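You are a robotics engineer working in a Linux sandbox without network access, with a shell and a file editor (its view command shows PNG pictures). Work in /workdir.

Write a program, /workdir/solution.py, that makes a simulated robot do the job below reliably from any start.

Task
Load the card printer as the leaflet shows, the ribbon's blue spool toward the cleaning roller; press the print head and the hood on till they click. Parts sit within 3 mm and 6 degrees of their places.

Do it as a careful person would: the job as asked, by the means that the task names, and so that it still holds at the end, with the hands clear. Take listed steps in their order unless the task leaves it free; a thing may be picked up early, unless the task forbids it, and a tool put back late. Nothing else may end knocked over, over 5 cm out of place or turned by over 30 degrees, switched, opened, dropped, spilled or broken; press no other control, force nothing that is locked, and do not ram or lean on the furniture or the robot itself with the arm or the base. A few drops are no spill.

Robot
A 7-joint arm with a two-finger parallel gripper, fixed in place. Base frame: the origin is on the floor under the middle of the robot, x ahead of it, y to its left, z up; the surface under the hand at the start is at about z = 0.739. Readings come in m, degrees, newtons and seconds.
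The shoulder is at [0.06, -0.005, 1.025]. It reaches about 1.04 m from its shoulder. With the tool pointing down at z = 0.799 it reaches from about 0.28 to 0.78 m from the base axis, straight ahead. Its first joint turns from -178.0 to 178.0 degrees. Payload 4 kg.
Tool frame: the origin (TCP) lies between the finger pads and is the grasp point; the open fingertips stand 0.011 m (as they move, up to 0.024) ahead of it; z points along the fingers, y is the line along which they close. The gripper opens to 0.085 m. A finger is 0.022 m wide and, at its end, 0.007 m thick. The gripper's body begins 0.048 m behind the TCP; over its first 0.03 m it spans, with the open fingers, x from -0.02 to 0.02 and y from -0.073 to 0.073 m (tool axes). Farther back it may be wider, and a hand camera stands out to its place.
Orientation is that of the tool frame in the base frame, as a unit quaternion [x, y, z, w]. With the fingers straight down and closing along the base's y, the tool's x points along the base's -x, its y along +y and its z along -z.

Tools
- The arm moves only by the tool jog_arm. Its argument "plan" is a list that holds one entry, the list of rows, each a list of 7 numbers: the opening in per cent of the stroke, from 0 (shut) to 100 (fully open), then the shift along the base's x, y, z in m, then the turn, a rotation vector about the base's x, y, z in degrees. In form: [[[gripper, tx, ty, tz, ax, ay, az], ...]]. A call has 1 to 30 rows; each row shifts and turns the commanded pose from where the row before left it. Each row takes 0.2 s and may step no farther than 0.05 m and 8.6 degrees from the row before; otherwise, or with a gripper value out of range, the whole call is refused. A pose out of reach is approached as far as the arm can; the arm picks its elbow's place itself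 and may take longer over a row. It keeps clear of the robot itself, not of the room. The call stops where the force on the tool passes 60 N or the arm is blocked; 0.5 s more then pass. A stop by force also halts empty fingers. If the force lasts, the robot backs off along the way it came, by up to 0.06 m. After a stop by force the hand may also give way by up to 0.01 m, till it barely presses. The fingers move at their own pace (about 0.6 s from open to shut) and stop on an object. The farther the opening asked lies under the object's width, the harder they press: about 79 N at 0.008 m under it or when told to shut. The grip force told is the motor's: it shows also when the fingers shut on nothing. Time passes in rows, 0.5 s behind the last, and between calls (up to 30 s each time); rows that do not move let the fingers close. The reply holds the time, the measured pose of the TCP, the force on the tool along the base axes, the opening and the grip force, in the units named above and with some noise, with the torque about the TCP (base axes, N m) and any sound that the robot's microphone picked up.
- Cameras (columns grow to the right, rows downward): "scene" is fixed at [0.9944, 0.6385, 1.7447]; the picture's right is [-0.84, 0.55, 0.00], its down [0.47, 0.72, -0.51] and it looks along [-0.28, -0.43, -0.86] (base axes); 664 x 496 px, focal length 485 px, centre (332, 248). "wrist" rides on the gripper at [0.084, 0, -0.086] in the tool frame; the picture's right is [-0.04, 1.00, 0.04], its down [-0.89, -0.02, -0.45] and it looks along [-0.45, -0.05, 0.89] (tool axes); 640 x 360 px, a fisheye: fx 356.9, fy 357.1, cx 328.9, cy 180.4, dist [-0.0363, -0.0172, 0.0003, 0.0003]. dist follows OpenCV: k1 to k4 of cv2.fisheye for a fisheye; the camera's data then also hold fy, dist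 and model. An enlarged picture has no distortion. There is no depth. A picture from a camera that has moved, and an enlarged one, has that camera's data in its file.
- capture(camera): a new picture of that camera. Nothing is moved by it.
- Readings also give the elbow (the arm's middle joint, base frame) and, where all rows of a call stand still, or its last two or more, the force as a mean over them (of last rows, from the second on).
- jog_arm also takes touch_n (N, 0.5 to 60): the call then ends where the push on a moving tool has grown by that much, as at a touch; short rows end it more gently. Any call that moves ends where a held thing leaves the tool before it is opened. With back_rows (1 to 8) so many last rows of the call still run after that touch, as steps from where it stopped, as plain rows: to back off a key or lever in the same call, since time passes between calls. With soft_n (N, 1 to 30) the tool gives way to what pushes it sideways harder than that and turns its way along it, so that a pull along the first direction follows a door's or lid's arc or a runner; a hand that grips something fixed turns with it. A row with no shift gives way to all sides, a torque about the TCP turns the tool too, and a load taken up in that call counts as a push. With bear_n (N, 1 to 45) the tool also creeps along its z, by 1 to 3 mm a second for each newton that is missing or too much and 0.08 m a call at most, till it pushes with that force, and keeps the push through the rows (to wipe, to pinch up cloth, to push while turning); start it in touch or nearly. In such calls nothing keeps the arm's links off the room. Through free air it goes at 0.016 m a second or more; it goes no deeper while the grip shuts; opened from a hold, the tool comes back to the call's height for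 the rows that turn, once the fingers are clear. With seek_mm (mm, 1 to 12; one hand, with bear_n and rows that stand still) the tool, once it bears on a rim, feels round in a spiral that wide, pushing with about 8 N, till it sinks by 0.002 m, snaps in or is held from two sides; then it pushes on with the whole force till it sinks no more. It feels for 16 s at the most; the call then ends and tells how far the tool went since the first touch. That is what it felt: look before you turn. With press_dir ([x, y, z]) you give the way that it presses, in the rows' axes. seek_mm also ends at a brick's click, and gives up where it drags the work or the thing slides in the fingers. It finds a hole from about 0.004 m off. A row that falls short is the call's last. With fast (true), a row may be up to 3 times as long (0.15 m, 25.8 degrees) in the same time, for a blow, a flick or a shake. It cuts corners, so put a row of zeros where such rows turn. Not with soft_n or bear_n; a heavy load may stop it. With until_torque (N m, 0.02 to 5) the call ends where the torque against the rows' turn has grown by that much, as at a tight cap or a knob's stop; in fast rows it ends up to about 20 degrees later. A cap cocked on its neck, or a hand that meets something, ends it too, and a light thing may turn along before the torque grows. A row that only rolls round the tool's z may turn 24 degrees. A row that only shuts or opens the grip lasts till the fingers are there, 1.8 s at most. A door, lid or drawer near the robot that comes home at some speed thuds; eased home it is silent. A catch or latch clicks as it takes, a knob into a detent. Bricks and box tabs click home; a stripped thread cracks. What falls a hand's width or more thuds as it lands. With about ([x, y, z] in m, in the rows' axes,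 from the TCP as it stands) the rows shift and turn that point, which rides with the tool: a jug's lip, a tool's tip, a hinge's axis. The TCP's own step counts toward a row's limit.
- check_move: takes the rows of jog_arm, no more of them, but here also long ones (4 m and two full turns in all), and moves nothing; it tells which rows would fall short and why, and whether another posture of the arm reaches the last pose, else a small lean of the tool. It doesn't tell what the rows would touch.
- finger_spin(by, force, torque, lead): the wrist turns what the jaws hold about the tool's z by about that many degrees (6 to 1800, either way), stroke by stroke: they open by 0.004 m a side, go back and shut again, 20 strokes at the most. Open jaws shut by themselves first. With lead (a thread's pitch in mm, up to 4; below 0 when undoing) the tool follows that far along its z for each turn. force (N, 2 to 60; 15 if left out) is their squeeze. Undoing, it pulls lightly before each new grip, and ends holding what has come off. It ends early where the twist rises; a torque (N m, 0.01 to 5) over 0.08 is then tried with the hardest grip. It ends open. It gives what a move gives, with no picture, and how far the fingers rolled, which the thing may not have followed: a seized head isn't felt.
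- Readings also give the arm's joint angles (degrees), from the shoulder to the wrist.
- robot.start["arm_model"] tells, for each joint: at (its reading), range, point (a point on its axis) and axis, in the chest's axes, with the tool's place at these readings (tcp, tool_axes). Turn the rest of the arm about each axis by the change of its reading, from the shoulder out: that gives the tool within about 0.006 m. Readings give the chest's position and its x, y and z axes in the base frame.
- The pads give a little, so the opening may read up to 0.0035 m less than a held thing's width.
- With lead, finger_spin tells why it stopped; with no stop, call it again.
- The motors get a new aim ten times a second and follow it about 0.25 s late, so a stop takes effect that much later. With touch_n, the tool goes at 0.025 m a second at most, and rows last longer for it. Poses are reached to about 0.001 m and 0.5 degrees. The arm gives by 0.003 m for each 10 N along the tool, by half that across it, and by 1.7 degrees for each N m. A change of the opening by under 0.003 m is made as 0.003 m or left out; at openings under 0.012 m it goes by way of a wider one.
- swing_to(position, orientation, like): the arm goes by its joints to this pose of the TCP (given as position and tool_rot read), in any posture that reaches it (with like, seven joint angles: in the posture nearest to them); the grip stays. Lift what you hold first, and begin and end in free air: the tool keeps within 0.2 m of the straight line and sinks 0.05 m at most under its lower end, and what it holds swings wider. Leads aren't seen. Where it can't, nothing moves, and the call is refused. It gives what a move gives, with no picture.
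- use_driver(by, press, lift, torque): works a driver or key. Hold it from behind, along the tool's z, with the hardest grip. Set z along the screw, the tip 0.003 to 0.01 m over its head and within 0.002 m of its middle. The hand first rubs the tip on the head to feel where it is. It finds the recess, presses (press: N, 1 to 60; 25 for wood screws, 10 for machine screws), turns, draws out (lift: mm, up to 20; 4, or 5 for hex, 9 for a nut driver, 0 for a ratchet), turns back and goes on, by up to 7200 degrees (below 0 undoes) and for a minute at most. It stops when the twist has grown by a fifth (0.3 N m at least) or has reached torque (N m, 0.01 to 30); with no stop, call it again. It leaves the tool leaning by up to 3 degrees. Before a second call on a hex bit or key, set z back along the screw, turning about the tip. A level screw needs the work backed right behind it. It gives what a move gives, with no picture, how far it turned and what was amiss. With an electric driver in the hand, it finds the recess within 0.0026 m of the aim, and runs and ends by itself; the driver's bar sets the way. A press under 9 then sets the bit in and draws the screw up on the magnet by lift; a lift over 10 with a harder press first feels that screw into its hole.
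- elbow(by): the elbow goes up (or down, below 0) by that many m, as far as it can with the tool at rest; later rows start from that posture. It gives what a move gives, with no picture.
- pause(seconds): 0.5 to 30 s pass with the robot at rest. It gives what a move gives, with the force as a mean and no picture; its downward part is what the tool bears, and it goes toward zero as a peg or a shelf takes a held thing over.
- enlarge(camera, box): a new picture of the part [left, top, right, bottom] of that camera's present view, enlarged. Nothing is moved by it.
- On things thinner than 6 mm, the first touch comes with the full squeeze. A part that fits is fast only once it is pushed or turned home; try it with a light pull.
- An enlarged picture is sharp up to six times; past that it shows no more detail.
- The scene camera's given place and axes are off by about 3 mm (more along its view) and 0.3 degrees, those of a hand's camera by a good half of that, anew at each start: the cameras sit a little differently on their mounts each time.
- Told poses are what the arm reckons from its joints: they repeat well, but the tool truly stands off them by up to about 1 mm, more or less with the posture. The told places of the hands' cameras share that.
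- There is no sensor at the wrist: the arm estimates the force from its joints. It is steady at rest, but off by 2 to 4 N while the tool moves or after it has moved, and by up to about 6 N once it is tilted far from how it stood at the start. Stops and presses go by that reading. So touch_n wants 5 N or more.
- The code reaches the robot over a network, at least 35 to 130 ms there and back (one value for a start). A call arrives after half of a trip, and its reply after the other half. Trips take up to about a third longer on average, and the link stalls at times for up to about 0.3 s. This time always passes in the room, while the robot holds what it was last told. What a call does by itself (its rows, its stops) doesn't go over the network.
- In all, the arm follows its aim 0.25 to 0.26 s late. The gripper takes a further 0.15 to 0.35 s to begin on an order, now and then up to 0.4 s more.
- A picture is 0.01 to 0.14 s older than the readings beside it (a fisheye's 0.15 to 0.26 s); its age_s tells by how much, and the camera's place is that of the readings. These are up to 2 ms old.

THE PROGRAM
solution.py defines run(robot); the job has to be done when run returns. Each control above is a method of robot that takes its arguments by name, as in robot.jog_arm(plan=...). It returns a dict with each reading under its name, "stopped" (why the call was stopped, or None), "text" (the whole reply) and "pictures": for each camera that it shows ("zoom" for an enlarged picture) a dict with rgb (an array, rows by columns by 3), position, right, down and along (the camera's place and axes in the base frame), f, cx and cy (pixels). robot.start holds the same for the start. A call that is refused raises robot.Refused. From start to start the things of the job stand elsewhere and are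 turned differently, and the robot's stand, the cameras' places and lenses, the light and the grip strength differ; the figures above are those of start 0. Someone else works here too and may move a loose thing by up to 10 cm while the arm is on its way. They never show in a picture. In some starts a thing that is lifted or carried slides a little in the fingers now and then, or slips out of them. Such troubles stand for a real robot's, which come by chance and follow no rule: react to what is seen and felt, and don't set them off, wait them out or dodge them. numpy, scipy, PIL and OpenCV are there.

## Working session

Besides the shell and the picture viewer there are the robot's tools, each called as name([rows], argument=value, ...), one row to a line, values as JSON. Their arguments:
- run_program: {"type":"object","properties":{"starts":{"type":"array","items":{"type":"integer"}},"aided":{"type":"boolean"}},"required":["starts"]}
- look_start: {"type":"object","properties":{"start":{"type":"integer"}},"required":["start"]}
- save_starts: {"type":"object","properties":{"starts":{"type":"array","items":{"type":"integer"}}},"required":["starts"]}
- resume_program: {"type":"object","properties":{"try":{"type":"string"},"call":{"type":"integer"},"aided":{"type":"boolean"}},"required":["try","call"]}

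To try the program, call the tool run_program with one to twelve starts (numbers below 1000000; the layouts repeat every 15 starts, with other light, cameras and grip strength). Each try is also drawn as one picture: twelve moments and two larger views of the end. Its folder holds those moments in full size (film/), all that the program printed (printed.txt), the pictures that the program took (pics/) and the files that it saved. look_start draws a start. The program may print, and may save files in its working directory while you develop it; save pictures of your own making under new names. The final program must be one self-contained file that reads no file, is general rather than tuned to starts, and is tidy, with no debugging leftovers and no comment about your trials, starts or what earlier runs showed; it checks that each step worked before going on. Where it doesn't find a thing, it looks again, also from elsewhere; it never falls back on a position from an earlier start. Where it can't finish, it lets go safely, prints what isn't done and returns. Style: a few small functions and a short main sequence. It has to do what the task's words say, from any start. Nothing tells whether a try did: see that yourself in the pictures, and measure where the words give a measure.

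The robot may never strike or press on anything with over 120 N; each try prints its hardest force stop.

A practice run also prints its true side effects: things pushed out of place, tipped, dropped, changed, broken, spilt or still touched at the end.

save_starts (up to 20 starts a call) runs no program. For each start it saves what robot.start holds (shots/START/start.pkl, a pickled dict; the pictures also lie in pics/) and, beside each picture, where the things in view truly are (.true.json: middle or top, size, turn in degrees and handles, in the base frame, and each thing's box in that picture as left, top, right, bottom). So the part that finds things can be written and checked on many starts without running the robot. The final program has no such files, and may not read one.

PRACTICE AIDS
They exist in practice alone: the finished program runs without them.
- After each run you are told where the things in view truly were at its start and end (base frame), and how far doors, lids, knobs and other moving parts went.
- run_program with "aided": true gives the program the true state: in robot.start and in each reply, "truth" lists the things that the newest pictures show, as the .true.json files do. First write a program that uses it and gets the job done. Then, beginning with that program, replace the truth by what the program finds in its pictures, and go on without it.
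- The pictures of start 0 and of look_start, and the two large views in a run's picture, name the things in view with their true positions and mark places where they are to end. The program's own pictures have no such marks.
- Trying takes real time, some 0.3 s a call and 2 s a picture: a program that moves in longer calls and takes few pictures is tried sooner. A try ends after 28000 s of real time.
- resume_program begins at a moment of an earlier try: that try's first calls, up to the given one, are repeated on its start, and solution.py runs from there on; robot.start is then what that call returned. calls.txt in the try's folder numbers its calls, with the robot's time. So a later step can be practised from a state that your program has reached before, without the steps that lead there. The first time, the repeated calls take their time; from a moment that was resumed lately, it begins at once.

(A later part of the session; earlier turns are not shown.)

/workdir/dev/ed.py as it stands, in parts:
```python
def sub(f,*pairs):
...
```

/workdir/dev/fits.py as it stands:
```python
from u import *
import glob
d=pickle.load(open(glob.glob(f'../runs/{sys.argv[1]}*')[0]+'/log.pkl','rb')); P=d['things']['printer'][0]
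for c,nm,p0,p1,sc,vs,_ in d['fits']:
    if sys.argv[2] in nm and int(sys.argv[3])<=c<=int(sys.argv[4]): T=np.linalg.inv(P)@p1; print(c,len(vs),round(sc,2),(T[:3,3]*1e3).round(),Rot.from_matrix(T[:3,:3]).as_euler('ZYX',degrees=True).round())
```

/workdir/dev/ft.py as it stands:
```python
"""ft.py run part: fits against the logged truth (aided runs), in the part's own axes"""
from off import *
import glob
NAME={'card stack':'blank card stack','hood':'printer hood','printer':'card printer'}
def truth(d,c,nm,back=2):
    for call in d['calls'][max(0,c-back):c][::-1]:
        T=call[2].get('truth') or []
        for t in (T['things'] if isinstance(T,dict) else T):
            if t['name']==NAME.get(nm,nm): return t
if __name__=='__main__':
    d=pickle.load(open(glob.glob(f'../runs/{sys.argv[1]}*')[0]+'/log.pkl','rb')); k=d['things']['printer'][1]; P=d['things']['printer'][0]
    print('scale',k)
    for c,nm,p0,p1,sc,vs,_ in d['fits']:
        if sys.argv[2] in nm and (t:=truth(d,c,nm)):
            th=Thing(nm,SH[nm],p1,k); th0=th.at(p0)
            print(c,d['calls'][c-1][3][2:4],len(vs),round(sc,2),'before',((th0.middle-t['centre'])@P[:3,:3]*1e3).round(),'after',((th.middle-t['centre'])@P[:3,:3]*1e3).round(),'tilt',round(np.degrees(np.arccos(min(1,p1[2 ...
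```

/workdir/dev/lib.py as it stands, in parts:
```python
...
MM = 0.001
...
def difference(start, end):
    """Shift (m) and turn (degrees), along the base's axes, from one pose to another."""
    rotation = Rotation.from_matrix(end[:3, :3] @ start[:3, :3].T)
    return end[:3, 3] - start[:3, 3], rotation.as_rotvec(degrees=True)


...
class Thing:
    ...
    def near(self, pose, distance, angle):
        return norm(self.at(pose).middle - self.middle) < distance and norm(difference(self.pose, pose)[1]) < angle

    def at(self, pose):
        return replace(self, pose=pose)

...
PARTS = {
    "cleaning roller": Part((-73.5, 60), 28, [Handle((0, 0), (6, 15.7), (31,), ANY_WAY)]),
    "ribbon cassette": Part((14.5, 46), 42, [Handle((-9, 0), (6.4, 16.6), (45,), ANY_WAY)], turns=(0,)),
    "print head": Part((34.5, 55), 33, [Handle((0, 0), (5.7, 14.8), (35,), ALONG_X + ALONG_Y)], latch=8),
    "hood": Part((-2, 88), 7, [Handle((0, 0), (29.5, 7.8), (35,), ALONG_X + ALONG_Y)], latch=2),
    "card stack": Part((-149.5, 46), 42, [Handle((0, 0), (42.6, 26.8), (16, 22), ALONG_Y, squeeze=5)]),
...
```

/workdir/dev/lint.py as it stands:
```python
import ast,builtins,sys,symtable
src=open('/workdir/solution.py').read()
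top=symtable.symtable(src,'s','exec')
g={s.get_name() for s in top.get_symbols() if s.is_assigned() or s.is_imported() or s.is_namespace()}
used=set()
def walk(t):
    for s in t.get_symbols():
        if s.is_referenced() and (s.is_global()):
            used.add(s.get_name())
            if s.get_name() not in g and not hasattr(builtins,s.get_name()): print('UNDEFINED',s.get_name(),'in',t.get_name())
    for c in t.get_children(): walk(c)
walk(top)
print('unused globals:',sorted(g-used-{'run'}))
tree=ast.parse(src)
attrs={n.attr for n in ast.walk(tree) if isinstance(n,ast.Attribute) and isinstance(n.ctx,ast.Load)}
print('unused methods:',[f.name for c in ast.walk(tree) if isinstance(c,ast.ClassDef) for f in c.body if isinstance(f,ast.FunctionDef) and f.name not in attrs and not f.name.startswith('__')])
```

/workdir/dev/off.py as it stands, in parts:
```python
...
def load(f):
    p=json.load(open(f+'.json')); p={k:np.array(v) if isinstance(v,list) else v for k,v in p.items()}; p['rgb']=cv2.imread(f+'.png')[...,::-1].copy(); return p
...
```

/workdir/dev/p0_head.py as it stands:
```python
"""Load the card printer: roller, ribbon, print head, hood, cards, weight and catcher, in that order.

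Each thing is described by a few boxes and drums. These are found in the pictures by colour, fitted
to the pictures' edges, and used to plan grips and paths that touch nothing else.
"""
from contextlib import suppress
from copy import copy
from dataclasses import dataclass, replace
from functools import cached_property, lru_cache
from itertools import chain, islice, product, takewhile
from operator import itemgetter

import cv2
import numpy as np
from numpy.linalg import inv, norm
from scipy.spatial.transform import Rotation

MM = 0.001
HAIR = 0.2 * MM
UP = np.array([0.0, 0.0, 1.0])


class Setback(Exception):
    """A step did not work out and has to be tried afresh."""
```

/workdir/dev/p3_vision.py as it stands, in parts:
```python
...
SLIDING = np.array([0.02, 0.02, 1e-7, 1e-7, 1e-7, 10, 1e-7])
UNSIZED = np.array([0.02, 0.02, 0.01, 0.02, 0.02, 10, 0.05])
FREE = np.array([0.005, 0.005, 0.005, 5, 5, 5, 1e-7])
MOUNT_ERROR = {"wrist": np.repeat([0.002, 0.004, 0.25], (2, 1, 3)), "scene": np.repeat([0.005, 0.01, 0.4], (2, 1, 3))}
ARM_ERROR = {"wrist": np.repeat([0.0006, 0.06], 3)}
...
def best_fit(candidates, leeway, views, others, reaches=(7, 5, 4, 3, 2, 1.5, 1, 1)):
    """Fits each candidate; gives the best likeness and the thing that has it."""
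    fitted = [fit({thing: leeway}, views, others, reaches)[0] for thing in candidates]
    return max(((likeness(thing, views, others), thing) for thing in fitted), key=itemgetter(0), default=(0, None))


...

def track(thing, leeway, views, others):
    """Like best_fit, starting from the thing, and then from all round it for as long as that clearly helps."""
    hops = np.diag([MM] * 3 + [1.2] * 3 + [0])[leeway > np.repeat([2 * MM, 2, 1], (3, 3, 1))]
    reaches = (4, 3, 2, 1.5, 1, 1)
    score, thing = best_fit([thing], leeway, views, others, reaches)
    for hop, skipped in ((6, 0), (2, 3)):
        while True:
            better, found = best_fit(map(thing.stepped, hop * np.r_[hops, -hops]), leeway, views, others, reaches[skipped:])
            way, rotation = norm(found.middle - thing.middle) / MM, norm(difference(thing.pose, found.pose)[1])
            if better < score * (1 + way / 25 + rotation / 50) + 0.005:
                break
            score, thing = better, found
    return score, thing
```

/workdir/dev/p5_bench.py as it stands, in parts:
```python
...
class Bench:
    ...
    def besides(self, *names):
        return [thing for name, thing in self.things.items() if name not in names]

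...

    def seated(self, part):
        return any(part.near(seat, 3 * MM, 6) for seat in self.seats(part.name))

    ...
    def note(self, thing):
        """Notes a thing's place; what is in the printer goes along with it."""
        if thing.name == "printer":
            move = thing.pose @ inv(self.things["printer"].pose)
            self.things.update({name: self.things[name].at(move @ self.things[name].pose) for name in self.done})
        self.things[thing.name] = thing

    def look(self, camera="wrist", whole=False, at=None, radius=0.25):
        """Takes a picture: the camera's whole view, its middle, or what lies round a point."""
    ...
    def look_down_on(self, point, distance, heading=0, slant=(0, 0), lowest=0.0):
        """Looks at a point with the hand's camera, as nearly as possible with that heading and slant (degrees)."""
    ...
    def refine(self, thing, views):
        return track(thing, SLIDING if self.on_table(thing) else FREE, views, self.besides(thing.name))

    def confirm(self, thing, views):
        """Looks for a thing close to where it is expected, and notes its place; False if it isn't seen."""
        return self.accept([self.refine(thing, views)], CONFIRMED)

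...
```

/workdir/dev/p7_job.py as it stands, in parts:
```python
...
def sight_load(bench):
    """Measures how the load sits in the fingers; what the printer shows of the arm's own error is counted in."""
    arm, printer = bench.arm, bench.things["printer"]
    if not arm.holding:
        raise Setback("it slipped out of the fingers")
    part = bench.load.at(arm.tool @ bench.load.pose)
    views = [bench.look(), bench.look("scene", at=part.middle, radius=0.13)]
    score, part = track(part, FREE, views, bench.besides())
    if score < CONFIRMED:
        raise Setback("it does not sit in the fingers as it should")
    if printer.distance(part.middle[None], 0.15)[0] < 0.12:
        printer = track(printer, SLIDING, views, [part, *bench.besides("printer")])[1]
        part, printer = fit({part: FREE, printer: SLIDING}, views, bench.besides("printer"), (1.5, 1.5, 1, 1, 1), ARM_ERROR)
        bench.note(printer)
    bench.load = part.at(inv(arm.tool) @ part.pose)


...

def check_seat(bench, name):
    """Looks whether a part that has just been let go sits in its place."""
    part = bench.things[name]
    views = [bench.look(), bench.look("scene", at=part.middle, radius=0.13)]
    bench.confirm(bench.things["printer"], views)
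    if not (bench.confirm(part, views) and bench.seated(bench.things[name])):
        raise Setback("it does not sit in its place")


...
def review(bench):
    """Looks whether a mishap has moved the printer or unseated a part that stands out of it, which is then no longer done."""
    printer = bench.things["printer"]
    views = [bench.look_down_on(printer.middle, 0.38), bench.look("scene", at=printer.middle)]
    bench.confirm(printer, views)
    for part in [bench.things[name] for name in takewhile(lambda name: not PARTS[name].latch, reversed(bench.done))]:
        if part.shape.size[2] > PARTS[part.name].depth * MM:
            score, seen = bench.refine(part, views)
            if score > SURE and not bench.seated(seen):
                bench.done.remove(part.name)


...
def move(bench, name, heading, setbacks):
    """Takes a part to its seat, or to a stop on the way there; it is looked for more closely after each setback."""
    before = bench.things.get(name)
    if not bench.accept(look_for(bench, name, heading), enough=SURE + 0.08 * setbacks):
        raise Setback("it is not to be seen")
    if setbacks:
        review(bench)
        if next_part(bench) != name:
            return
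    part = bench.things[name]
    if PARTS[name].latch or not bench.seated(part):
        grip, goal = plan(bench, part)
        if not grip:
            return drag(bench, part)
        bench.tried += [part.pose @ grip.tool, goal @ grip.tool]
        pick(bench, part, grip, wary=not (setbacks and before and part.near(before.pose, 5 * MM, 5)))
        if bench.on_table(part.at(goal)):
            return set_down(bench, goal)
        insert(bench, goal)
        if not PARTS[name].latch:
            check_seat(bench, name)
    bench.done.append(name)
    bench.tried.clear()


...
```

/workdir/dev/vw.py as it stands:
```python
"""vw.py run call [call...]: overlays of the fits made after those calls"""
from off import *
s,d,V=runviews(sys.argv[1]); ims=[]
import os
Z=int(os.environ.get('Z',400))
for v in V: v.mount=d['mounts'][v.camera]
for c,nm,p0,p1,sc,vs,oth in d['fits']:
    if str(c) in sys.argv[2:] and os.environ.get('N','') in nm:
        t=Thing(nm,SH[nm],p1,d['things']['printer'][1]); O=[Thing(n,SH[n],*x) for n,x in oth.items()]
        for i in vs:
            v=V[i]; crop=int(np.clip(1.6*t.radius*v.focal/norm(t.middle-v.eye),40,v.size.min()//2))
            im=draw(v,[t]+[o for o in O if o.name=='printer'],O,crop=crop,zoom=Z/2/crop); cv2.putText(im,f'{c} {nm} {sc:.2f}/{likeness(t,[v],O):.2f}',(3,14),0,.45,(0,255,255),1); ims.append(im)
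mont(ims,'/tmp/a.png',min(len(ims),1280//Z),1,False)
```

View /tmp/a.png

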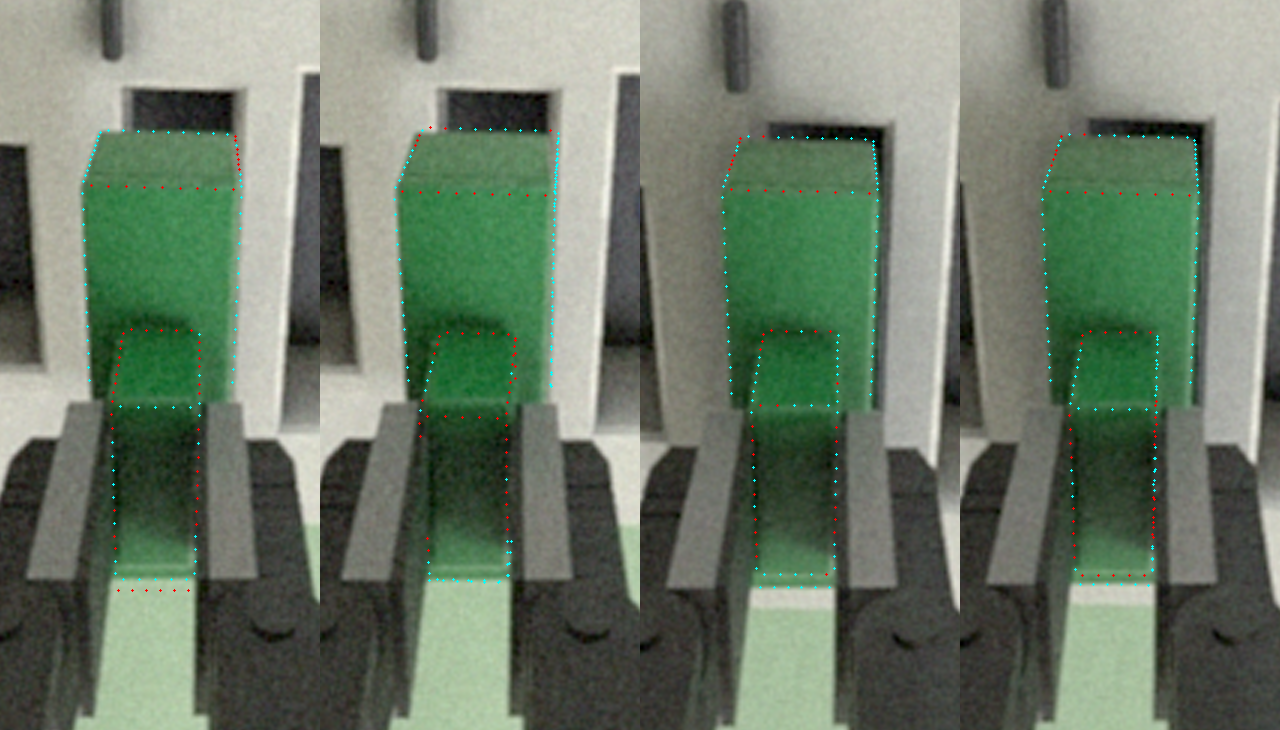

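```bash
cd /workdir/dev; export OMP_NUM_THREADS=1; cat ed.py; mkdir -p /workdir/dev/bak39; cp p?_*.py bak39/; python3 - <<'EOF'
from ed import sub
sub('p3_vision.py','''FREE = np.array([0.005, 0.005, 0.005, 5, 5, 5, 1e-7])
''','''SAGGING = np.array([0.0003, 0.0003, 0.005, 0.3, 0.3, 1, 1e-7])
FREE = np.array([0.005, 0.005, 0.005, 5, 5, 5, 1e-7])
''')
sub('p3_vision.py',('def track(thing',None),'''def outdoes(find, rival):
    """Whether one pair of likeness and thing is clearly the better; the farther apart they lie, the more that takes."""
    (score, thing), (rival_score, other) = find, rival
    way, rotation = norm(thing.middle - other.middle) / MM, norm(difference(thing.pose, other.pose)[1])
    return score > rival_score * (1 + way / 25 + rotation / 50) + 0.005


def track(thing, leeway, views, others):
    """Like best_fit, starting from the thing, and then from all round it for as long as that clearly helps."""
    hops = np.diag([MM] * 3 + [1.2] * 3 + [0])[leeway > np.repeat([2 * MM, 2, 1], (3, 3, 1))]
    reaches = (4, 3, 2, 1.5, 1, 1)
    best = best_fit([thing], leeway, views, others, reaches)
    for hop, skipped in ((6, 0), (2, 3)):
        steps = hop * np.r_[hops, -hops]
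        while outdoes(find := best_fit(map(best[1].stepped, steps), leeway, views, others, reaches[skipped:]), best):
            best = find
    return best


''')
sub('p7_job.py','''    part = bench.load.at(arm.tool @ bench.load.pose)
    views = [bench.look(), bench.look("scene", at=part.middle, radius=0.13)]
    score, part = track(part, FREE, views, bench.besides())
''','''    part, as_picked = (load.at(arm.tool @ load.pose) for load in (bench.load, bench.as_picked))
    views = [bench.look(), bench.look("scene", at=part.middle, radius=0.13)]
    sagged = track(as_picked, SAGGING, views, bench.besides())
    swung = max((track(start, FREE, views, bench.besides()) for start in (part, sagged[1])), key=itemgetter(0))
    leeway, (score, part) = (FREE, swung) if outdoes(swung, sagged) else (SAGGING, sagged)
''','{part: FREE, printer: SLIDING}','{part: leeway, printer: SLIDING}',
'''def check_seat(bench, name):''','''def sits_home(bench, part):
    """Whether a part is in its place; as one picture tells little of depth, a near miss is measured anew from three sides."""
    if bench.seated(part, lenience=4) and not bench.seated(part):
        views = [bench.look_down_on(part.middle, 0.28, 0, slant) for slant in ((-30, 0), (0, -25), (30, 0))]
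        bench.confirm(bench.things["printer"], views)
        part = bench.refine(part, views)[1]
        bench.note(part)
    return bench.seated(part)


def check_seat(bench, name):''',
'bench.seated(bench.things[name])):','sits_home(bench, bench.things[name])):',
'not bench.seated(seen)','not sits_home(bench, seen)',
'if PARTS[name].latch or not bench.seated(part):','if PARTS[name].latch or not sits_home(bench, bench.things[name]):\n        part = bench.things[name]',
'''            return
    part = bench.things[name]
''','''            return
''')
sub('p5_bench.py','''    def seated(self, part):
        return any(part.near(seat, 3 * MM, 6) for''','''    def seated(self, part, lenience=1):
        return any(part.near(seat, lenience * 3 * MM, lenience * 6) for''')
EOF
./build.sh; python3 lint.py; sed -n '/^def move/,/^def load_printer/p' p7_job.py; python3 fits.py 039_start70 weight 340 470;  python3 fits.py 033_start54 weight 280 340; python3 fits.py 039_start70 stack 270 340; N=weight Z=420 python3 vw.py 039_start70 366 374
```

```text
def sub(f,*pairs):
    s=open('/workdir/dev/'+f).read()
    for a,b in zip(pairs[::2],pairs[1::2]):
        if isinstance(a,tuple):
            i=s.index(a[0]); j=s.index(a[1],i+1) if a[1] else len(s); s=s[:i]+b+s[j:]
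        else:
            assert s.count(a)==1,(s.count(a),a); s=s.replace(a,b)
    open('/workdir/dev/'+f,'w').write(s)
1614 ../solution.py
unused globals: ['json', 'time']
unused methods: []
def move(bench, name, heading, setbacks):
    """Takes a part to its seat, or to a stop on the way there; it is looked for more closely after each setback."""
    before = bench.things.get(name)
    if not bench.accept(look_for(bench, name, heading), enough=SURE + 0.08 * setbacks):
        raise Setback("it is not to be seen")
    if setbacks:
        review(bench)
        if next_part(bench) != name:
            return
    if PARTS[name].latch or not sits_home(bench, bench.things[name]):
        part = bench.things[name]
        grip, goal = plan(bench, part)
        if not grip:
            return drag(bench, part)
        bench.tried += [part.pose @ grip.tool, goal @ grip.tool]
        pick(bench, part, grip, wary=not (setbacks and before and part.near(before.pose, 5 * MM, 5)))
        if bench.on_table(part.at(goal)):
            return set_down(bench, goal)
        insert(bench, goal)
        if not PARTS[name].latch:
            check_seat(bench, name)
    bench.done.append(name)
    bench.tried.clear()


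def load_printer(bench):
340 1 0.78 [297. 141.  -0.] [164.  -0.   0.]
342 1 0.79 [297. 141.  -0.] [165.  -0.   0.]
354 2 0.69 [-150.   -6.  126.] [-177.    0.   -0.]
358 2 0.74 [-150.   -6.   95.] [-179.   -1.    0.]
366 2 0.75 [-150.   -7.   90.] [-178.    2.    1.]
374 2 0.8 [-149.   -7.   89.] [-177.   -1.    0.]
382 1 0.85 [-151.   -7.   88.] [-178.    2.    0.]
384 1 0.74 [-152.   -6.   88.] [-178.    1.   -1.]
394 2 0.64 [-148.   -5.  123.] [-179.   -2.    1.]
398 2 0.66 [-153.   -6.   93.] [-178.   -0.   -1.]
411 2 0.77 [-152.    1.   87.] [179.   1.   0.]
287 2 0.66 [-145.   -0.  116.] [176.  -1.  -1.]
291 2 0.6 [-144.   -0.   90.] [-179.    1.    1.]
305 2 0.65 [-144.    1.   84.] [-180.   -2.   -1.]
313 2 0.72 [-143.   -0.   85.] [-179.   -2.    0.]
321 1 0.84 [-142.    0.   82.] [-180.    2.    1.]
323 1 0.74 [-143.   -0.   81.] [-179.    1.    1.]
333 2 0.63 [-144.   -1.  119.] [179.  -1.  -1.]
337 2 0.64 [-144.   -0.   90.] [179.   1.  -0.]
277 2 0.8 [-150.   -5.  124.] [-178.    0.   -0.]
281 2 0.78 [-152.   -7.   93.] [-178.   -1.    0.]
289 2 0.76 [-151.   -6.   50.] [-177.    1.   -0.]
297 2 0.83 [-150.   -7.   52.] [-177.    2.    1.]
305 1 0.64 [-150.   -6.   49.] [-178.    4.   -0.]
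307 1 0.66 [-149.   -7.   47.] [-179.    1.    0.]
317 2 0.81 [-152.   -4.  124.] [-178.   -2.   -0.]
321 2 0.77 [-152.   -6.   93.] [-178.   -1.    0.]
329 2 0.72 [-149.   -7.   49.] [-179.    3.    0.]
```

View /tmp/a.png

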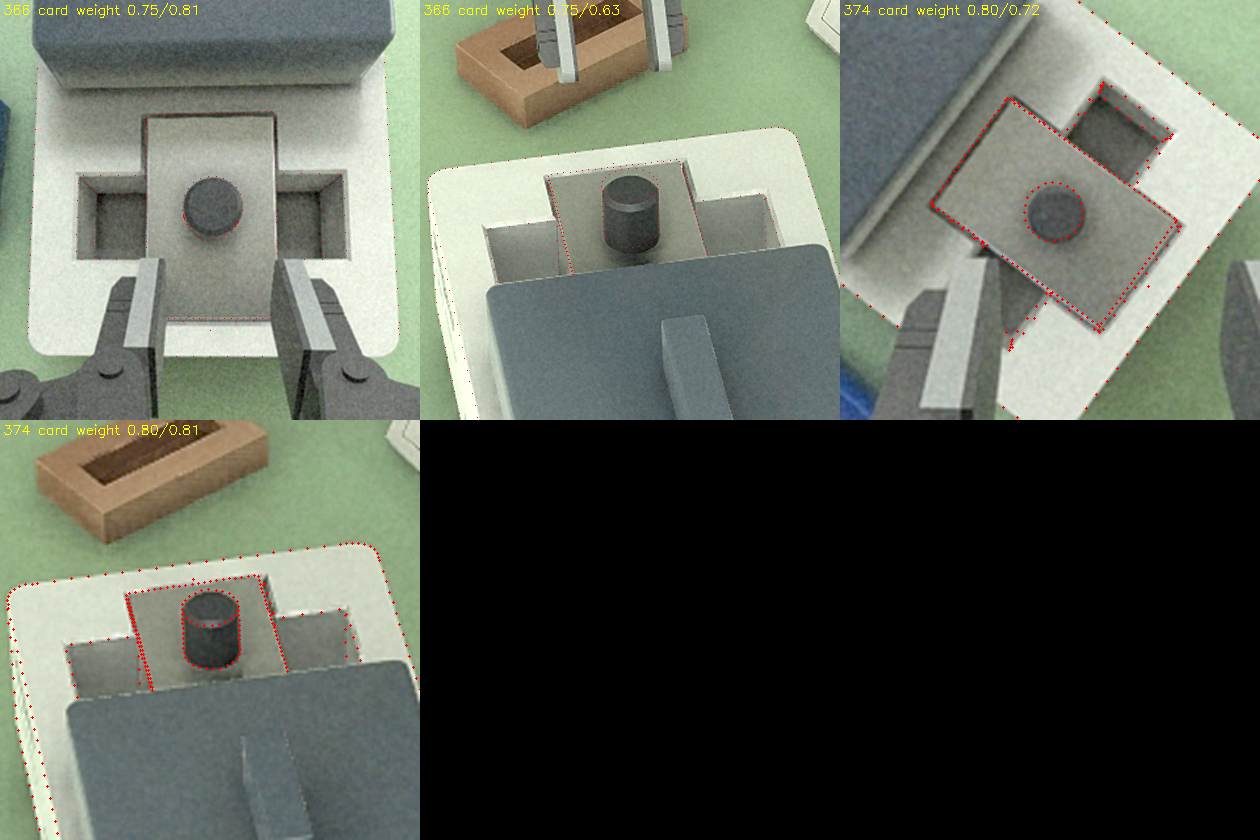

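run_program(starts=[69,70,73,74,84,87], aided=true)

```text
start 69: the program ran to its end; ended at 1142 s after 535 calls; force stops 0; side effects: none; picture: runs/040_start69/film.png
truly, at the start (base frame, m): cleaning roller middle [0.663, 0.292, 0.768], turned 86.0 degrees; ribbon cassette middle [0.89, -0.319, 0.776], turned 112.0 degrees; blank card stack middle [0.476, -0.302, 0.763], turned -28.0 degrees; card weight middle [0.574, 0.355, 0.758], turned -156.0 degrees; card catcher middle [0.657, 0.112, 0.762], turned -156.0 degrees; print head middle [0.442, 0.053, 0.753], turned 178.0 degrees; printer hood middle [0.455, -0.568, 0.772], turned 46.0 degrees; card printer middle [0.64, -0.175, 0.79], turned -93.0 degrees
truly, at the end (base frame, m): blank card stack middle [0.648, -0.032, 0.806], turned 86.0 degrees; card weight middle [0.647, -0.033, 0.838], turned 87.0 degrees; card catcher middle [0.632, -0.319, 0.777], turned 87.0 degrees; printer hood middle [0.64, -0.173, 0.856], turned 87.0 degrees; card printer middle [0.64, -0.175, 0.79], turned -93.0 degrees
print head: it no longer lies where it was seen
card weight: it does not sit in its place
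card catcher: the arm was stopped on its way: the held thing left the tool; the commanded pose is now the measured one
The printer is loaded.
AUDIT roller -1,0,0/0,0 ssette -1,0,0/0,0  stack -1,1,0/-1,0 weight 0,0,0/0,0 atcher -1,0,1/0,0 t head 0,0,1/0,0 hood 0,0,0/0,0 leaflet 6/-7 leant [] seeks [74, 380, 442, 525] maxF 37

start 70: the program ran to its end; ended at 920 s after 403 calls; force stops 0; side effects: none; picture: runs/040_start70/film.png
truly, at the start (base frame, m): cleaning roller middle [0.516, 0.036, 0.76], turned -122.0 degrees; ribbon cassette middle [0.72, 0.749, 0.769], turned 80.0 degrees; blank card stack middle [0.643, -0.138, 0.754], turned 144.0 degrees; card weight middle [0.708, 0.594, 0.749], turned -132.0 degrees; card catcher middle [0.507, 0.236, 0.753], turned 60.0 degrees; print head middle [0.417, -0.12, 0.744], turned 10.0 degrees; printer hood middle [0.42, 0.532, 0.764], turned -109.0 degrees; card printer leaflet middle [0.346, 0.174, 0.862], turned 86.0 degrees; print head rest middle [0.523, -0.077, 0.744], turned 92.0 degrees; card printer middle [0.699, 0.266, 0.783], turned 64.0 degrees
truly, at the end (base frame, m): card weight middle [0.634, 0.129, 0.835], turned -116.0 degrees; card catcher middle [0.766, 0.407, 0.77], turned 64.0 degrees; printer hood middle [0.698, 0.265, 0.855], turned -116.0 degrees; card printer middle [0.699, 0.266, 0.783], turned 64.0 degrees; card printer leaflet middle [0.346, 0.174, 0.862], turned 86.0 degrees
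ribbon cassette: it no longer lies where it was seen
The printer is loaded.
AUDIT roller 1,-1,1/0,0 ssette 1,0,1/0,0  stack 1,-1,0/0,0 weight 1,-2,0/0,0 atcher 0,2,1/0,0 t head 0,0,0/1,0 hood 1,0,1/0,0 leaflet 3/0 leant [] seeks [] maxF 13

start 73: the program ran to its end; ended at 679 s after 330 calls; force stops 0; side effects: none; picture: runs/040_start73/film.png
truly, at the start (base frame, m): cleaning roller middle [0.676, -0.247, 0.764], turned -1.0 degrees; ribbon cassette middle [0.45, 0.402, 0.771], turned -172.0 degrees; blank card stack middle [0.566, 0.504, 0.758], turned -69.0 degrees; card weight middle [0.778, -0.116, 0.753], turned 103.0 degrees; card catcher middle [0.546, -0.196, 0.757], turned 179.0 degrees; print head middle [0.659, -0.417, 0.749], turned 80.0 degrees; printer hood middle [0.356, 0.257, 0.768], turned -171.0 degrees
truly, at the end (base frame, m): card weight middle [0.591, -0.055, 0.832], turned 68.0 degrees; card catcher middle [0.696, 0.208, 0.772], turned -111.0 degrees; printer hood middle [0.642, 0.073, 0.85], turned 68.0 degrees; card printer middle [0.642, 0.075, 0.785], turned 68.0 degrees
The printer is loaded.
AUDIT roller -1,-1,0/0,0 ssette 0,0,-1/0,0  stack 0,-2,-1/0,0 weight 1,-1,0/0,0 atcher 1,0,0/1,0 t head 0,-1,0/0,0 hood 0,-1,0/0,0 leaflet 9/-15 leant [] seeks [] maxF 26

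start 74: the program ran to its end; ended at 637 s after 299 calls; force stops 0; side effects: none; picture: runs/040_start74/film.png
truly, at the start (base frame, m): cleaning roller middle [0.397, -0.237, 0.76], turned 110.0 degrees; ribbon cassette middle [0.489, 0.585, 0.768], turned -17.0 degrees; blank card stack middle [0.777, -0.052, 0.754], turned -105.0 degrees; card weight middle [0.619, -0.289, 0.749], turned 79.0 degrees; card catcher middle [0.59, 0.472, 0.753], turned -150.0 degrees; print head middle [0.477, -0.018, 0.744], turned -10.0 degrees; printer hood middle [0.371, 0.426, 0.764], turned -173.0 degrees; card printer leaflet middle [0.321, 0.011, 0.859], turned 96.0 degrees
truly, at the end (base frame, m): blank card stack middle [0.784, 0.128, 0.801], turned 150.0 degrees; card weight middle [0.785, 0.128, 0.834], turned 150.0 degrees; card catcher middle [0.519, 0.281, 0.769], turned -30.0 degrees; printer hood middle [0.654, 0.202, 0.854], turned 150.0 degrees; card printer middle [0.652, 0.203, 0.783], turned 150.0 degrees
The printer is loaded.
AUDIT roller 0,0,0/0,0 ssette 0,-1,0/0,0  stack 0,-1,0/0,0 weight -1,-2,0/0,0 atcher -1,-1,0/0,0 t head 0,-1,0/0,0 hood 0,0,0/0,0 leaflet 3/-6 leant [] seeks [] maxF 20

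start 84: the program ran to its end; ended at 670 s after 326 calls; force stops 0; side effects: none; picture: runs/040_start84/film.png
truly, at the start (base frame, m): cleaning roller middle [0.663, 0.292, 0.768], turned 86.0 degrees; ribbon cassette middle [0.89, -0.319, 0.776], turned 112.0 degrees; blank card stack middle [0.476, -0.302, 0.763], turned -28.0 degrees; card weight middle [0.574, 0.355, 0.758], turned -156.0 degrees; card catcher middle [0.657, 0.112, 0.762], turned -156.0 degrees; print head middle [0.442, 0.052, 0.753], turned 178.0 degrees; printer hood middle [0.455, -0.568, 0.772], turned 46.0 degrees; card printer middle [0.64, -0.175, 0.79], turned -93.0 degrees
truly, at the end (base frame, m): blank card stack middle [0.649, -0.032, 0.806], turned 87.0 degrees; card weight middle [0.649, -0.033, 0.838], turned 87.0 degrees; card catcher middle [0.632, -0.321, 0.777], turned -93.0 degrees; printer hood middle [0.64, -0.173, 0.856], turned 87.0 degrees; card printer middle [0.64, -0.175, 0.79], turned -93.0 degrees
The printer is loaded.
AUDIT roller 0,0,0/0,0 ssette 0,-1,0/0,0  stack -1,2,0/0,0 weight 0,2,0/0,0 atcher 1,0,1/0,0 t head 0,0,1/-1,0 hood 0,0,0/0,0 leaflet 5/-7 leant [] seeks [] maxF 16

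start 87: the program ran to its end; ended at 863 s after 424 calls; force stops 0; side effects: none; picture: runs/040_start87/film.png
truly, at the start (base frame, m): cleaning roller middle [0.464, 0.076, 0.772], turned -83.0 degrees; ribbon cassette middle [0.791, -0.339, 0.78], turned -74.0 degrees; blank card stack middle [0.636, -0.388, 0.767], turned -18.0 degrees; card weight middle [0.457, 0.293, 0.762], turned 5.0 degrees; card catcher middle [0.68, 0.162, 0.766], turned 34.0 degrees; print head middle [0.736, 0.366, 0.758], turned 13.0 degrees; printer hood middle [0.476, -0.522, 0.776], turned 180.0 degrees; card printer middle [0.61, -0.126, 0.793], turned -95.0 degrees
truly, at the end (base frame, m): blank card stack middle [0.622, 0.012, 0.81], turned 84.0 degrees; card weight middle [0.622, 0.013, 0.84], turned -95.0 degrees; card catcher middle [0.598, -0.268, 0.781], turned -95.0 degrees; printer hood middle [0.61, -0.124, 0.858], turned -95.0 degrees; card printer middle [0.61, -0.126, 0.793], turned -95.0 degrees
ribbon cassette: it did not come up with the hand
card weight: the arm was stopped on its way: the held thing left the tool; the commanded pose is now the measured one
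card catcher: the arm was stopped on its way: the held thing left the tool; the commanded pose is now the measured one
card catcher: it did not come up with the hand
The printer is loaded.
AUDIT roller 0,0,0/0,0 ssette 1,0,1/0,0  stack 1,0,1/-1,0 weight 0,0,0/0,0 atcher 0,0,1/0,0 t head 0,0,2/0,0 hood 0,0,0/0,0 leaflet 4/-4 leant [] seeks [299] maxF 36
```

```bash
cd /workdir/dev; export OMP_NUM_THREADS=1; for p in roller stack weight catcher printer; do echo $p; python3 ft.py 040_start69 $p | cut -d'z' -f1 | sed 's/ si$//' | grep -v pick | cut -c1-110 | awk 'NR<26'; done; python3 tr.py 040_start69 428 460
```

```text
roller
scale 0.9525650240183083
37 ['look_down_on', 'survey'] 4 0.77 before [ 1. -1. -0.] after [ 1. -1. -0.] tilt 0 0
43 ['look_for', 'accept'] 2 0.82 before [ 1. -1. -0.] after [ 1. -1. -0.] tilt 0 0
59 ['sight_load', 'sight_load'] 2 0.56 before [-1. -1. -0.] after [-0. -1.  0.] tilt 0 0
59 ['sight_load', 'sight_load'] 2 0.58 before [-1. -1. -0.] after [ 1. -1.  0.] tilt 3 0
59 ['sight_load', 'sight_load'] 2 0.58 before [-0. -1.  0.] after [ 1. -1.  0.] tilt 3 0
63 ['sight_load', 'sight_load'] 2 0.49 before [-0. -1. -1.] after [ 0. -1.  0.] tilt 0 1
63 ['sight_load', 'sight_load'] 2 0.56 before [ 0. -1.  0.] after [ 1. -2.  0.] tilt 3 1
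63 ['sight_load', 'sight_load'] 2 0.56 before [ 0. -1.  0.] after [ 1. -1.  0.] tilt 4 1
81 ['check_seat', 'move'] 2 0.52 before [ 2. -1.  0.] after [3. 1. 3.] tilt 5 0
90 ['look_down_on', 'sits_home'] 3 0.62 before [3. 1. 3.] after [ 2. -1. -0.] tilt 4 0
197 ['review', 'move'] 2 0.62 before [ 2. -1. -0.] after [ 3. -2.  2.] tilt 3 0
206 ['look_down_on', 'sits_home'] 3 0.57 before [ 3. -2.  2.] after [ 2. -1.  0.] tilt 4 0
233 ['review', 'move'] 2 0.65 before [ 2. -1.  0.] after [ 3. -2.  2.] tilt 3 0
242 ['look_down_on', 'sits_home'] 3 0.53 before [ 3. -2.  2.] after [ 2. -1.  0.] tilt 4 0
stack
scale 0.9525650240183083
37 ['look_down_on', 'survey'] 4 0.85 before [-0. -2. -1.] after [-0. -2. -1.] tilt 0 0
318 ['look_for', 'accept'] 2 0.84 before [-0. -2. -1.] after [-0. -2. -1.] tilt 0 0
334 ['sight_load', 'sight_load'] 2 0.75 before [ 1. -1. -1.] after [ 1. -1. -1.] tilt 0 0
334 ['sight_load', 'sight_load'] 2 0.79 before [ 1. -1. -1.] after [ 1. -1. -1.] tilt 1 0
334 ['sight_load', 'sight_load'] 2 0.79 before [ 1. -1. -1.] after [ 1. -1. -1.] tilt 1 0
338 ['sight_load', 'sight_load'] 2 0.78 before [ 1. -1. -1.] after [ 1. -1. -1.] tilt 0 1
338 ['sight_load', 'sight_load'] 2 0.8 before [ 1. -1. -1.] after [ 1. -1. -1.] tilt 1 1
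338 ['sight_load', 'sight_load'] 2 0.79 before [ 1. -1. -1.] after [ 1. -1. -1.] tilt 0 1
349 ['check_seat', 'move'] 2 0.67 before [ 1. -2.  1.] after [ 1. -0.  2.] tilt 4 0
weight
scale 0.9525650240183083
37 ['look_down_on', 'survey'] 4 0.82 before [ 1. -2. -1.] after [ 1. -1. -1.] tilt 0 0
353 ['look_for', 'accept'] 2 0.84 before [ 1. -1. -1.] after [ 1. -1. -1.] tilt 0 0
371 ['sight_load', 'sight_load'] 2 0.43 before [ 1. -3. -1.] after [ 1. -2. -2.] tilt 0 0
371 ['sight_load', 'sight_load'] 2 0.48 before [ 1. -3. -1.] after [ 1. -3. -0.] tilt 6 0
371 ['sight_load', 'sight_load'] 2 0.44 before [ 1. -2. -2.] after [ 0. -2. -1.] tilt 1 0
375 ['sight_load', 'sight_load'] 2 0.48 before [ 1. -2. -1.] after [ 1. -2. -2.] tilt 0 0
375 ['sight_load', 'sight_load'] 2 0.53 before [ 1. -2. -2.] after [ 0. -1. -1.] tilt 1 0
375 ['sight_load', 'sight_load'] 2 0.53 before [ 1. -2. -2.] after [ 0. -1. -1.] tilt 1 0
387 ['check_seat', 'move'] 2 0.8 before [ 1. -3. -2.] after [ 0. -2. -1.] tilt 7 5
396 ['look_down_on', 'sits_home'] 3 0.77 before [ 0. -2. -1.] after [ 0. -2. -0.] tilt 6 5
404 ['look_for', 'accept'] 2 0.85 before [ 0. -2. -0.] after [-0. -2. -1.] tilt 6 5
417 ['look_down_on', 'sits_home'] 3 0.79 before [-0. -2. -1.] after [-0. -2. -0.] tilt 6 5
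433 ['sight_load', 'sight_load'] 2 0.46 before [ 1. -2. -1.] after [ 1. -2.  0.] tilt 0 1
433 ['sight_load', 'sight_load'] 2 0.49 before [ 1. -2. -1.] after [ 0. -2.  0.] tilt 1 1
433 ['sight_load', 'sight_load'] 2 0.49 before [ 1. -2.  0.] after [ 0. -2.  0.] tilt 2 1
437 ['sight_load', 'sight_load'] 2 0.5 before [ 1. -1.  1.] after [ 1. -1.  0.] tilt 2 2
437 ['sight_load', 'sight_load'] 2 0.57 before [ 0. -1.  3.] after [ 1. -1.  0.] tilt 1 2
437 ['sight_load', 'sight_load'] 2 0.55 before [ 1. -1.  0.] after [ 1. -1.  0.] tilt 1 2
449 ['check_seat', 'move'] 2 0.84 before [ 0. -1. -0.] after [0. 0. 2.] tilt 3 0
458 ['look_down_on', 'sits_home'] 3 0.75 before [0. 0. 2.] after [ 0. -1.  1.] tilt 3 0
487 ['review', 'move'] 2 0.87 before [-0. -1.  1.] after [ 0. -1.  1.] tilt 3 0
496 ['look_down_on', 'sits_home'] 3 0.8 before [ 0. -1.  1.] after [ 0. -1.  1.] tilt 3 0
catcher
scale 0.9525650240183083
37 ['look_down_on', 'survey'] 4 0.76 before [ 0. -1. -1.] after [ 0. -1. -1.] tilt 0 0
462 ['look_for', 'accept'] 2 0.61 before [ 0. -1. -1.] after [ 0. -0. -1.] tilt 0 0
483 ['look_for', 'accept'] 2 0.15 before [  5.  11. 158.] after [  5.  12. 156.] tilt 8 0
483 ['look_for', 'accept'] 2 0.74 before [-1. -2. -1.] after [ 1. -0. -1.] tilt 0 0
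514 ['sight_load', 'sight_load'] 2 0.59 before [-1. -1.  6.] after [-1. -1. -1.] tilt 0 1
514 ['sight_load', 'sight_load'] 2 0.69 before [-1. -1.  6.] after [ 0. -2. -1.] tilt 1 1
514 ['sight_load', 'sight_load'] 2 0.7 before [-1. -1. -1.] after [-0. -2. -1.] tilt 1 1
518 ['sight_load', 'sight_load'] 2 0.68 before [-0. -1.  6.] after [-0. -1. -1.] tilt 1 1
518 ['sight_load', 'sight_load'] 2 0.7 before [ 0. -2. -1.] after [ 0. -1. -0.] tilt 0 1
518 ['sight_load', 'sight_load'] 2 0.66 before [-0. -1. -1.] after [-0. -1.  1.] tilt 1 1
532 ['check_seat', 'move'] 2 0.69 before [ 1. -1. -2.] after [ 1. -2. -1.] tilt 0 0
printer
scale 0.9525650240183083
59 ['sight_load', 'sight_load'] 2 0.79 before [-0. -2. -1.] after [-0. -2. -1.] tilt 0 0
63 ['sight_load', 'sight_load'] 2 0.77 before [-0. -2. -1.] after [-0. -2. -1.] tilt 0 0
81 ['check_seat', 'move'] 2 0.78 before [-0. -2. -1.] after [-0. -2. -1.] tilt 0 0
90 ['look_down_on', 'sits_home'] 3 0.79 before [-0. -2. -1.] after [-0. -2. -1.] tilt 0 0
138 ['sight_load', 'sight_load'] 2 0.74 before [-0. -2. -1.] after [-0. -2. -1.] tilt 0 0
142 ['sight_load', 'sight_load'] 2 0.7 before [-0. -2. -1.] after [-0. -2. -1.] tilt 0 0
153 ['check_seat', 'move'] 2 0.74 before [-0. -2. -1.] after [-0. -2. -1.] tilt 0 0
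197 ['review', 'move'] 2 0.77 before [-0. -2. -1.] after [-0. -2. -1.] tilt 0 0
206 ['look_down_on', 'sits_home'] 3 0.75 before [-0. -2. -1.] after [-0. -2. -1.] tilt 0 0
233 ['review', 'move'] 2 0.78 before [-0. -2. -1.] after [-0. -2. -1.] tilt 0 0
242 ['look_down_on', 'sits_home'] 3 0.75 before [-0. -2. -1.] after [-0. -2. -1.] tilt 0 0
260 ['sight_load', 'sight_load'] 2 0.68 before [-0. -2. -1.] after [-0. -1. -1.] tilt 0 0
264 ['sight_load', 'sight_load'] 2 0.71 before [-0. -2. -1.] after [-0. -1. -1.] tilt 0 0
294 ['sight_load', 'sight_load'] 2 0.72 before [-0. -2. -1.] after [-0. -2. -1.] tilt 0 0
298 ['sight_load', 'sight_load'] 2 0.68 before [-0. -2. -1.] after [-0. -2. -1.] tilt 0 0
334 ['sight_load', 'sight_load'] 2 0.41 before [-0. -2. -1.] after [ 0. -2. -1.] tilt 0 0
338 ['sight_load', 'sight_load'] 2 0.33 before [-0. -2. -1.] after [-0. -2. -1.] tilt 0 0
349 ['check_seat', 'move'] 2 0.37 before [-0. -2. -1.] after [-0. -2. -1.] tilt 0 0
371 ['sight_load', 'sight_load'] 2 0.33 before [-0. -2. -1.] after [-0. -2. -1.] tilt 0 0
375 ['sight_load', 'sight_load'] 2 0.24 before [-0. -2. -1.] after [-0. -2. -1.] tilt 0 0
387 ['check_seat', 'move'] 2 0.43 before [-0. -2. -1.] after [-0. -2. -1.] tilt 0 0
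396 ['look_down_on', 'sits_home'] 3 0.44 before [-0. -2. -1.] after [-1. -2. -1.] tilt 0 0
408 ['review', 'move'] 2 0.72 before [-1. -2. -1.] after [-0. -2. -1.] tilt 0 0
417 ['look_down_on', 'sits_home'] 3 0.44 before [-0. -2. -1.] after [-0. -2. -1.] tilt 0 0
428 swing_to<swing<travel  [661.7 -33.1 918.6] F[-1.5 -2.3 0.2] gap20.8/22 
429 swing_to<swing<travel  [655.4 -31.2 915.7] F[-0.3 -1.2 0.8] gap20.8/22 
430 swing_to<swing<travel  [650.9 -30.8 895.9] F[-0.6 2.0 -0.3] gap20.8/22 
431 settle<travel [0.0 0.0 0.0] g9 [651.2 -31.0 895.0] F[-0.8 0.9 -0.5] gap20.8/22 
   fit card weight [122, 123] 0.46 [-0.0 0.2 1.5] [-0.1 0.0 -0.3]
   fit card weight [122, 123] 0.49 [-0.2 0.4 1.4] [-1.1 0.4 -0.1]
   fit card weight [122, 123] 0.49 [-0.2 0.2 0.1] [-1.2 0.8 0.3]
   fit printer [122, 123] 0.31 [0.6 0.2 -0.0] [0.0 0.0 0.2]
   433 SIGHT in hand [-0.45 -0.37 -1.54] [-1.37 -1.02 -0.01] printer [0.52 0.13] 0.16
434 glide<insert [-0.5 -2.6 -6.4] g9 [650.3 -33.5 888.6] F[0.9 2.2 -1.6] gap20.8/22 
435 glide<insert [0.4 -0.1 -25.0] g9 [650.4 -33.5 863.6] F[-0.6 -0.7 0.6] gap20.8/22 
   fit card weight [124, 125] 0.50 [0.0 0.2 -0.7] [0.0 0.0 1.6]
   fit card weight [124, 125] 0.57 [0.7 -0.1 -2.6] [0.7 -0.2 4.1]
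   fit card weight [124, 125] 0.55 [-0.3 0.2 -0.2] [-0.6 1.0 1.3]
   fit printer [124, 125] 0.27 [0.0 -0.1 -0.0] [-0.0 0.0 0.0]
   437 SIGHT in hand [0.62 0.14 2.61] [ 0.85 0.22 -3.97] printer [-0.01 -0.12] 0.01
438 glide<line_up [-0.2 0.1 1.5] g9 [650.6 -33.3 864.8] F[-1.5 -0.6 -0.2] gap20.8/21 
439 glide<lower [-0.4 -0.1 -11.7] g9 [650.7 -33.1 858.4] F[-1.8 -1.2 7.5] gap20.8/22 
440 glide<press [-0.1 -0.1 -1.5] g9 [650.7 -33.1 858.4] F[-1.7 -0.6 10.5] gap20.8/22 
441 ease<goes_home [0.7 0.5 6.4] g9 [650.8 -33.1 858.5] F[-1.0 -1.3 2.6] gap20.8/22 
442 feel_round<lower [0.0 0.0 0.0] g9 [649.1 -34.3 858.1] F[9.2 5.3 5.0] gap20.8/22 
443 swing_to<feel_round<lower  [649.2 -34.3 858.1] F[-0.9 0.8 1.8] gap20.8/22 
444 ease<goes_home [0.1 0.0 0.0] g9 [649.2 -34.3 858.1] F[-0.6 0.5 1.6] gap20.8/22 
445 ease<let_go [0.0 0.0 0.0] g9 [649.2 -34.3 858.1] F[-0.7 0.4 1.5] gap20.8/22 
446 settle<set_jaws [0.0 0.0 0.0] g29 [649.2 -34.3 858.2] F[-0.8 0.4 1.8] gap29.2/0 
447 glide<let_go [-2.2 -0.4 60.0] g29 [646.4 -34.6 918.2] F[0.2 0.8 -0.5] gap29.2/0 
   fit printer [126, 127] 0.35 [-0.0 0.1 -0.0] [-0.0 0.0 -0.0]
   fit card weight [126, 127] 0.84 [0.4 0.5 2.2] [2.3 3.3 2.8]
450 swing_to<swing<travel  [615.8 61.8 977.0] F[0.0 -1.2 0.7] gap29.2/0 
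451 settle<travel [0.0 0.0 0.0] g29 [615.9 61.6 976.8] F[0.1 -1.3 0.7] gap29.2/0 
453 swing_to<swing<travel  [583.5 -36.6 997.1] F[1.0 1.3 0.1] gap29.2/0 
454 settle<travel [0.0 0.0 0.0] g29 [583.6 -36.5 997.0] F[0.8 1.2 0.4] gap29.2/0 
456 swing_to<swing<travel  [609.5 -103.6 988.5] F[0.8 0.4 1.8] gap29.2/0 
457 settle<travel [0.0 0.0 0.0] g29 [609.4 -103.3 988.7] F[0.8 0.5 1.7] gap29.2/0 
   fit printer [128, 129, 130] 0.47 [0.3 -0.0 0.0] [0.0 -0.0 0.1]
   fit card weight [128, 129, 130] 0.75 [-1.0 0.4 -0.4] [0.3 -1.7 -0.0]
459 swing_to<swing<travel  [618.5 118.8 947.3] F[-0.2 -2.2 1.4] gap29.2/0 
460 settle<travel [0.0 0.0 0.0] g29 [618.6 118.4 947.1] F[-0.2 -2.3 1.5] gap29.2/0 
```

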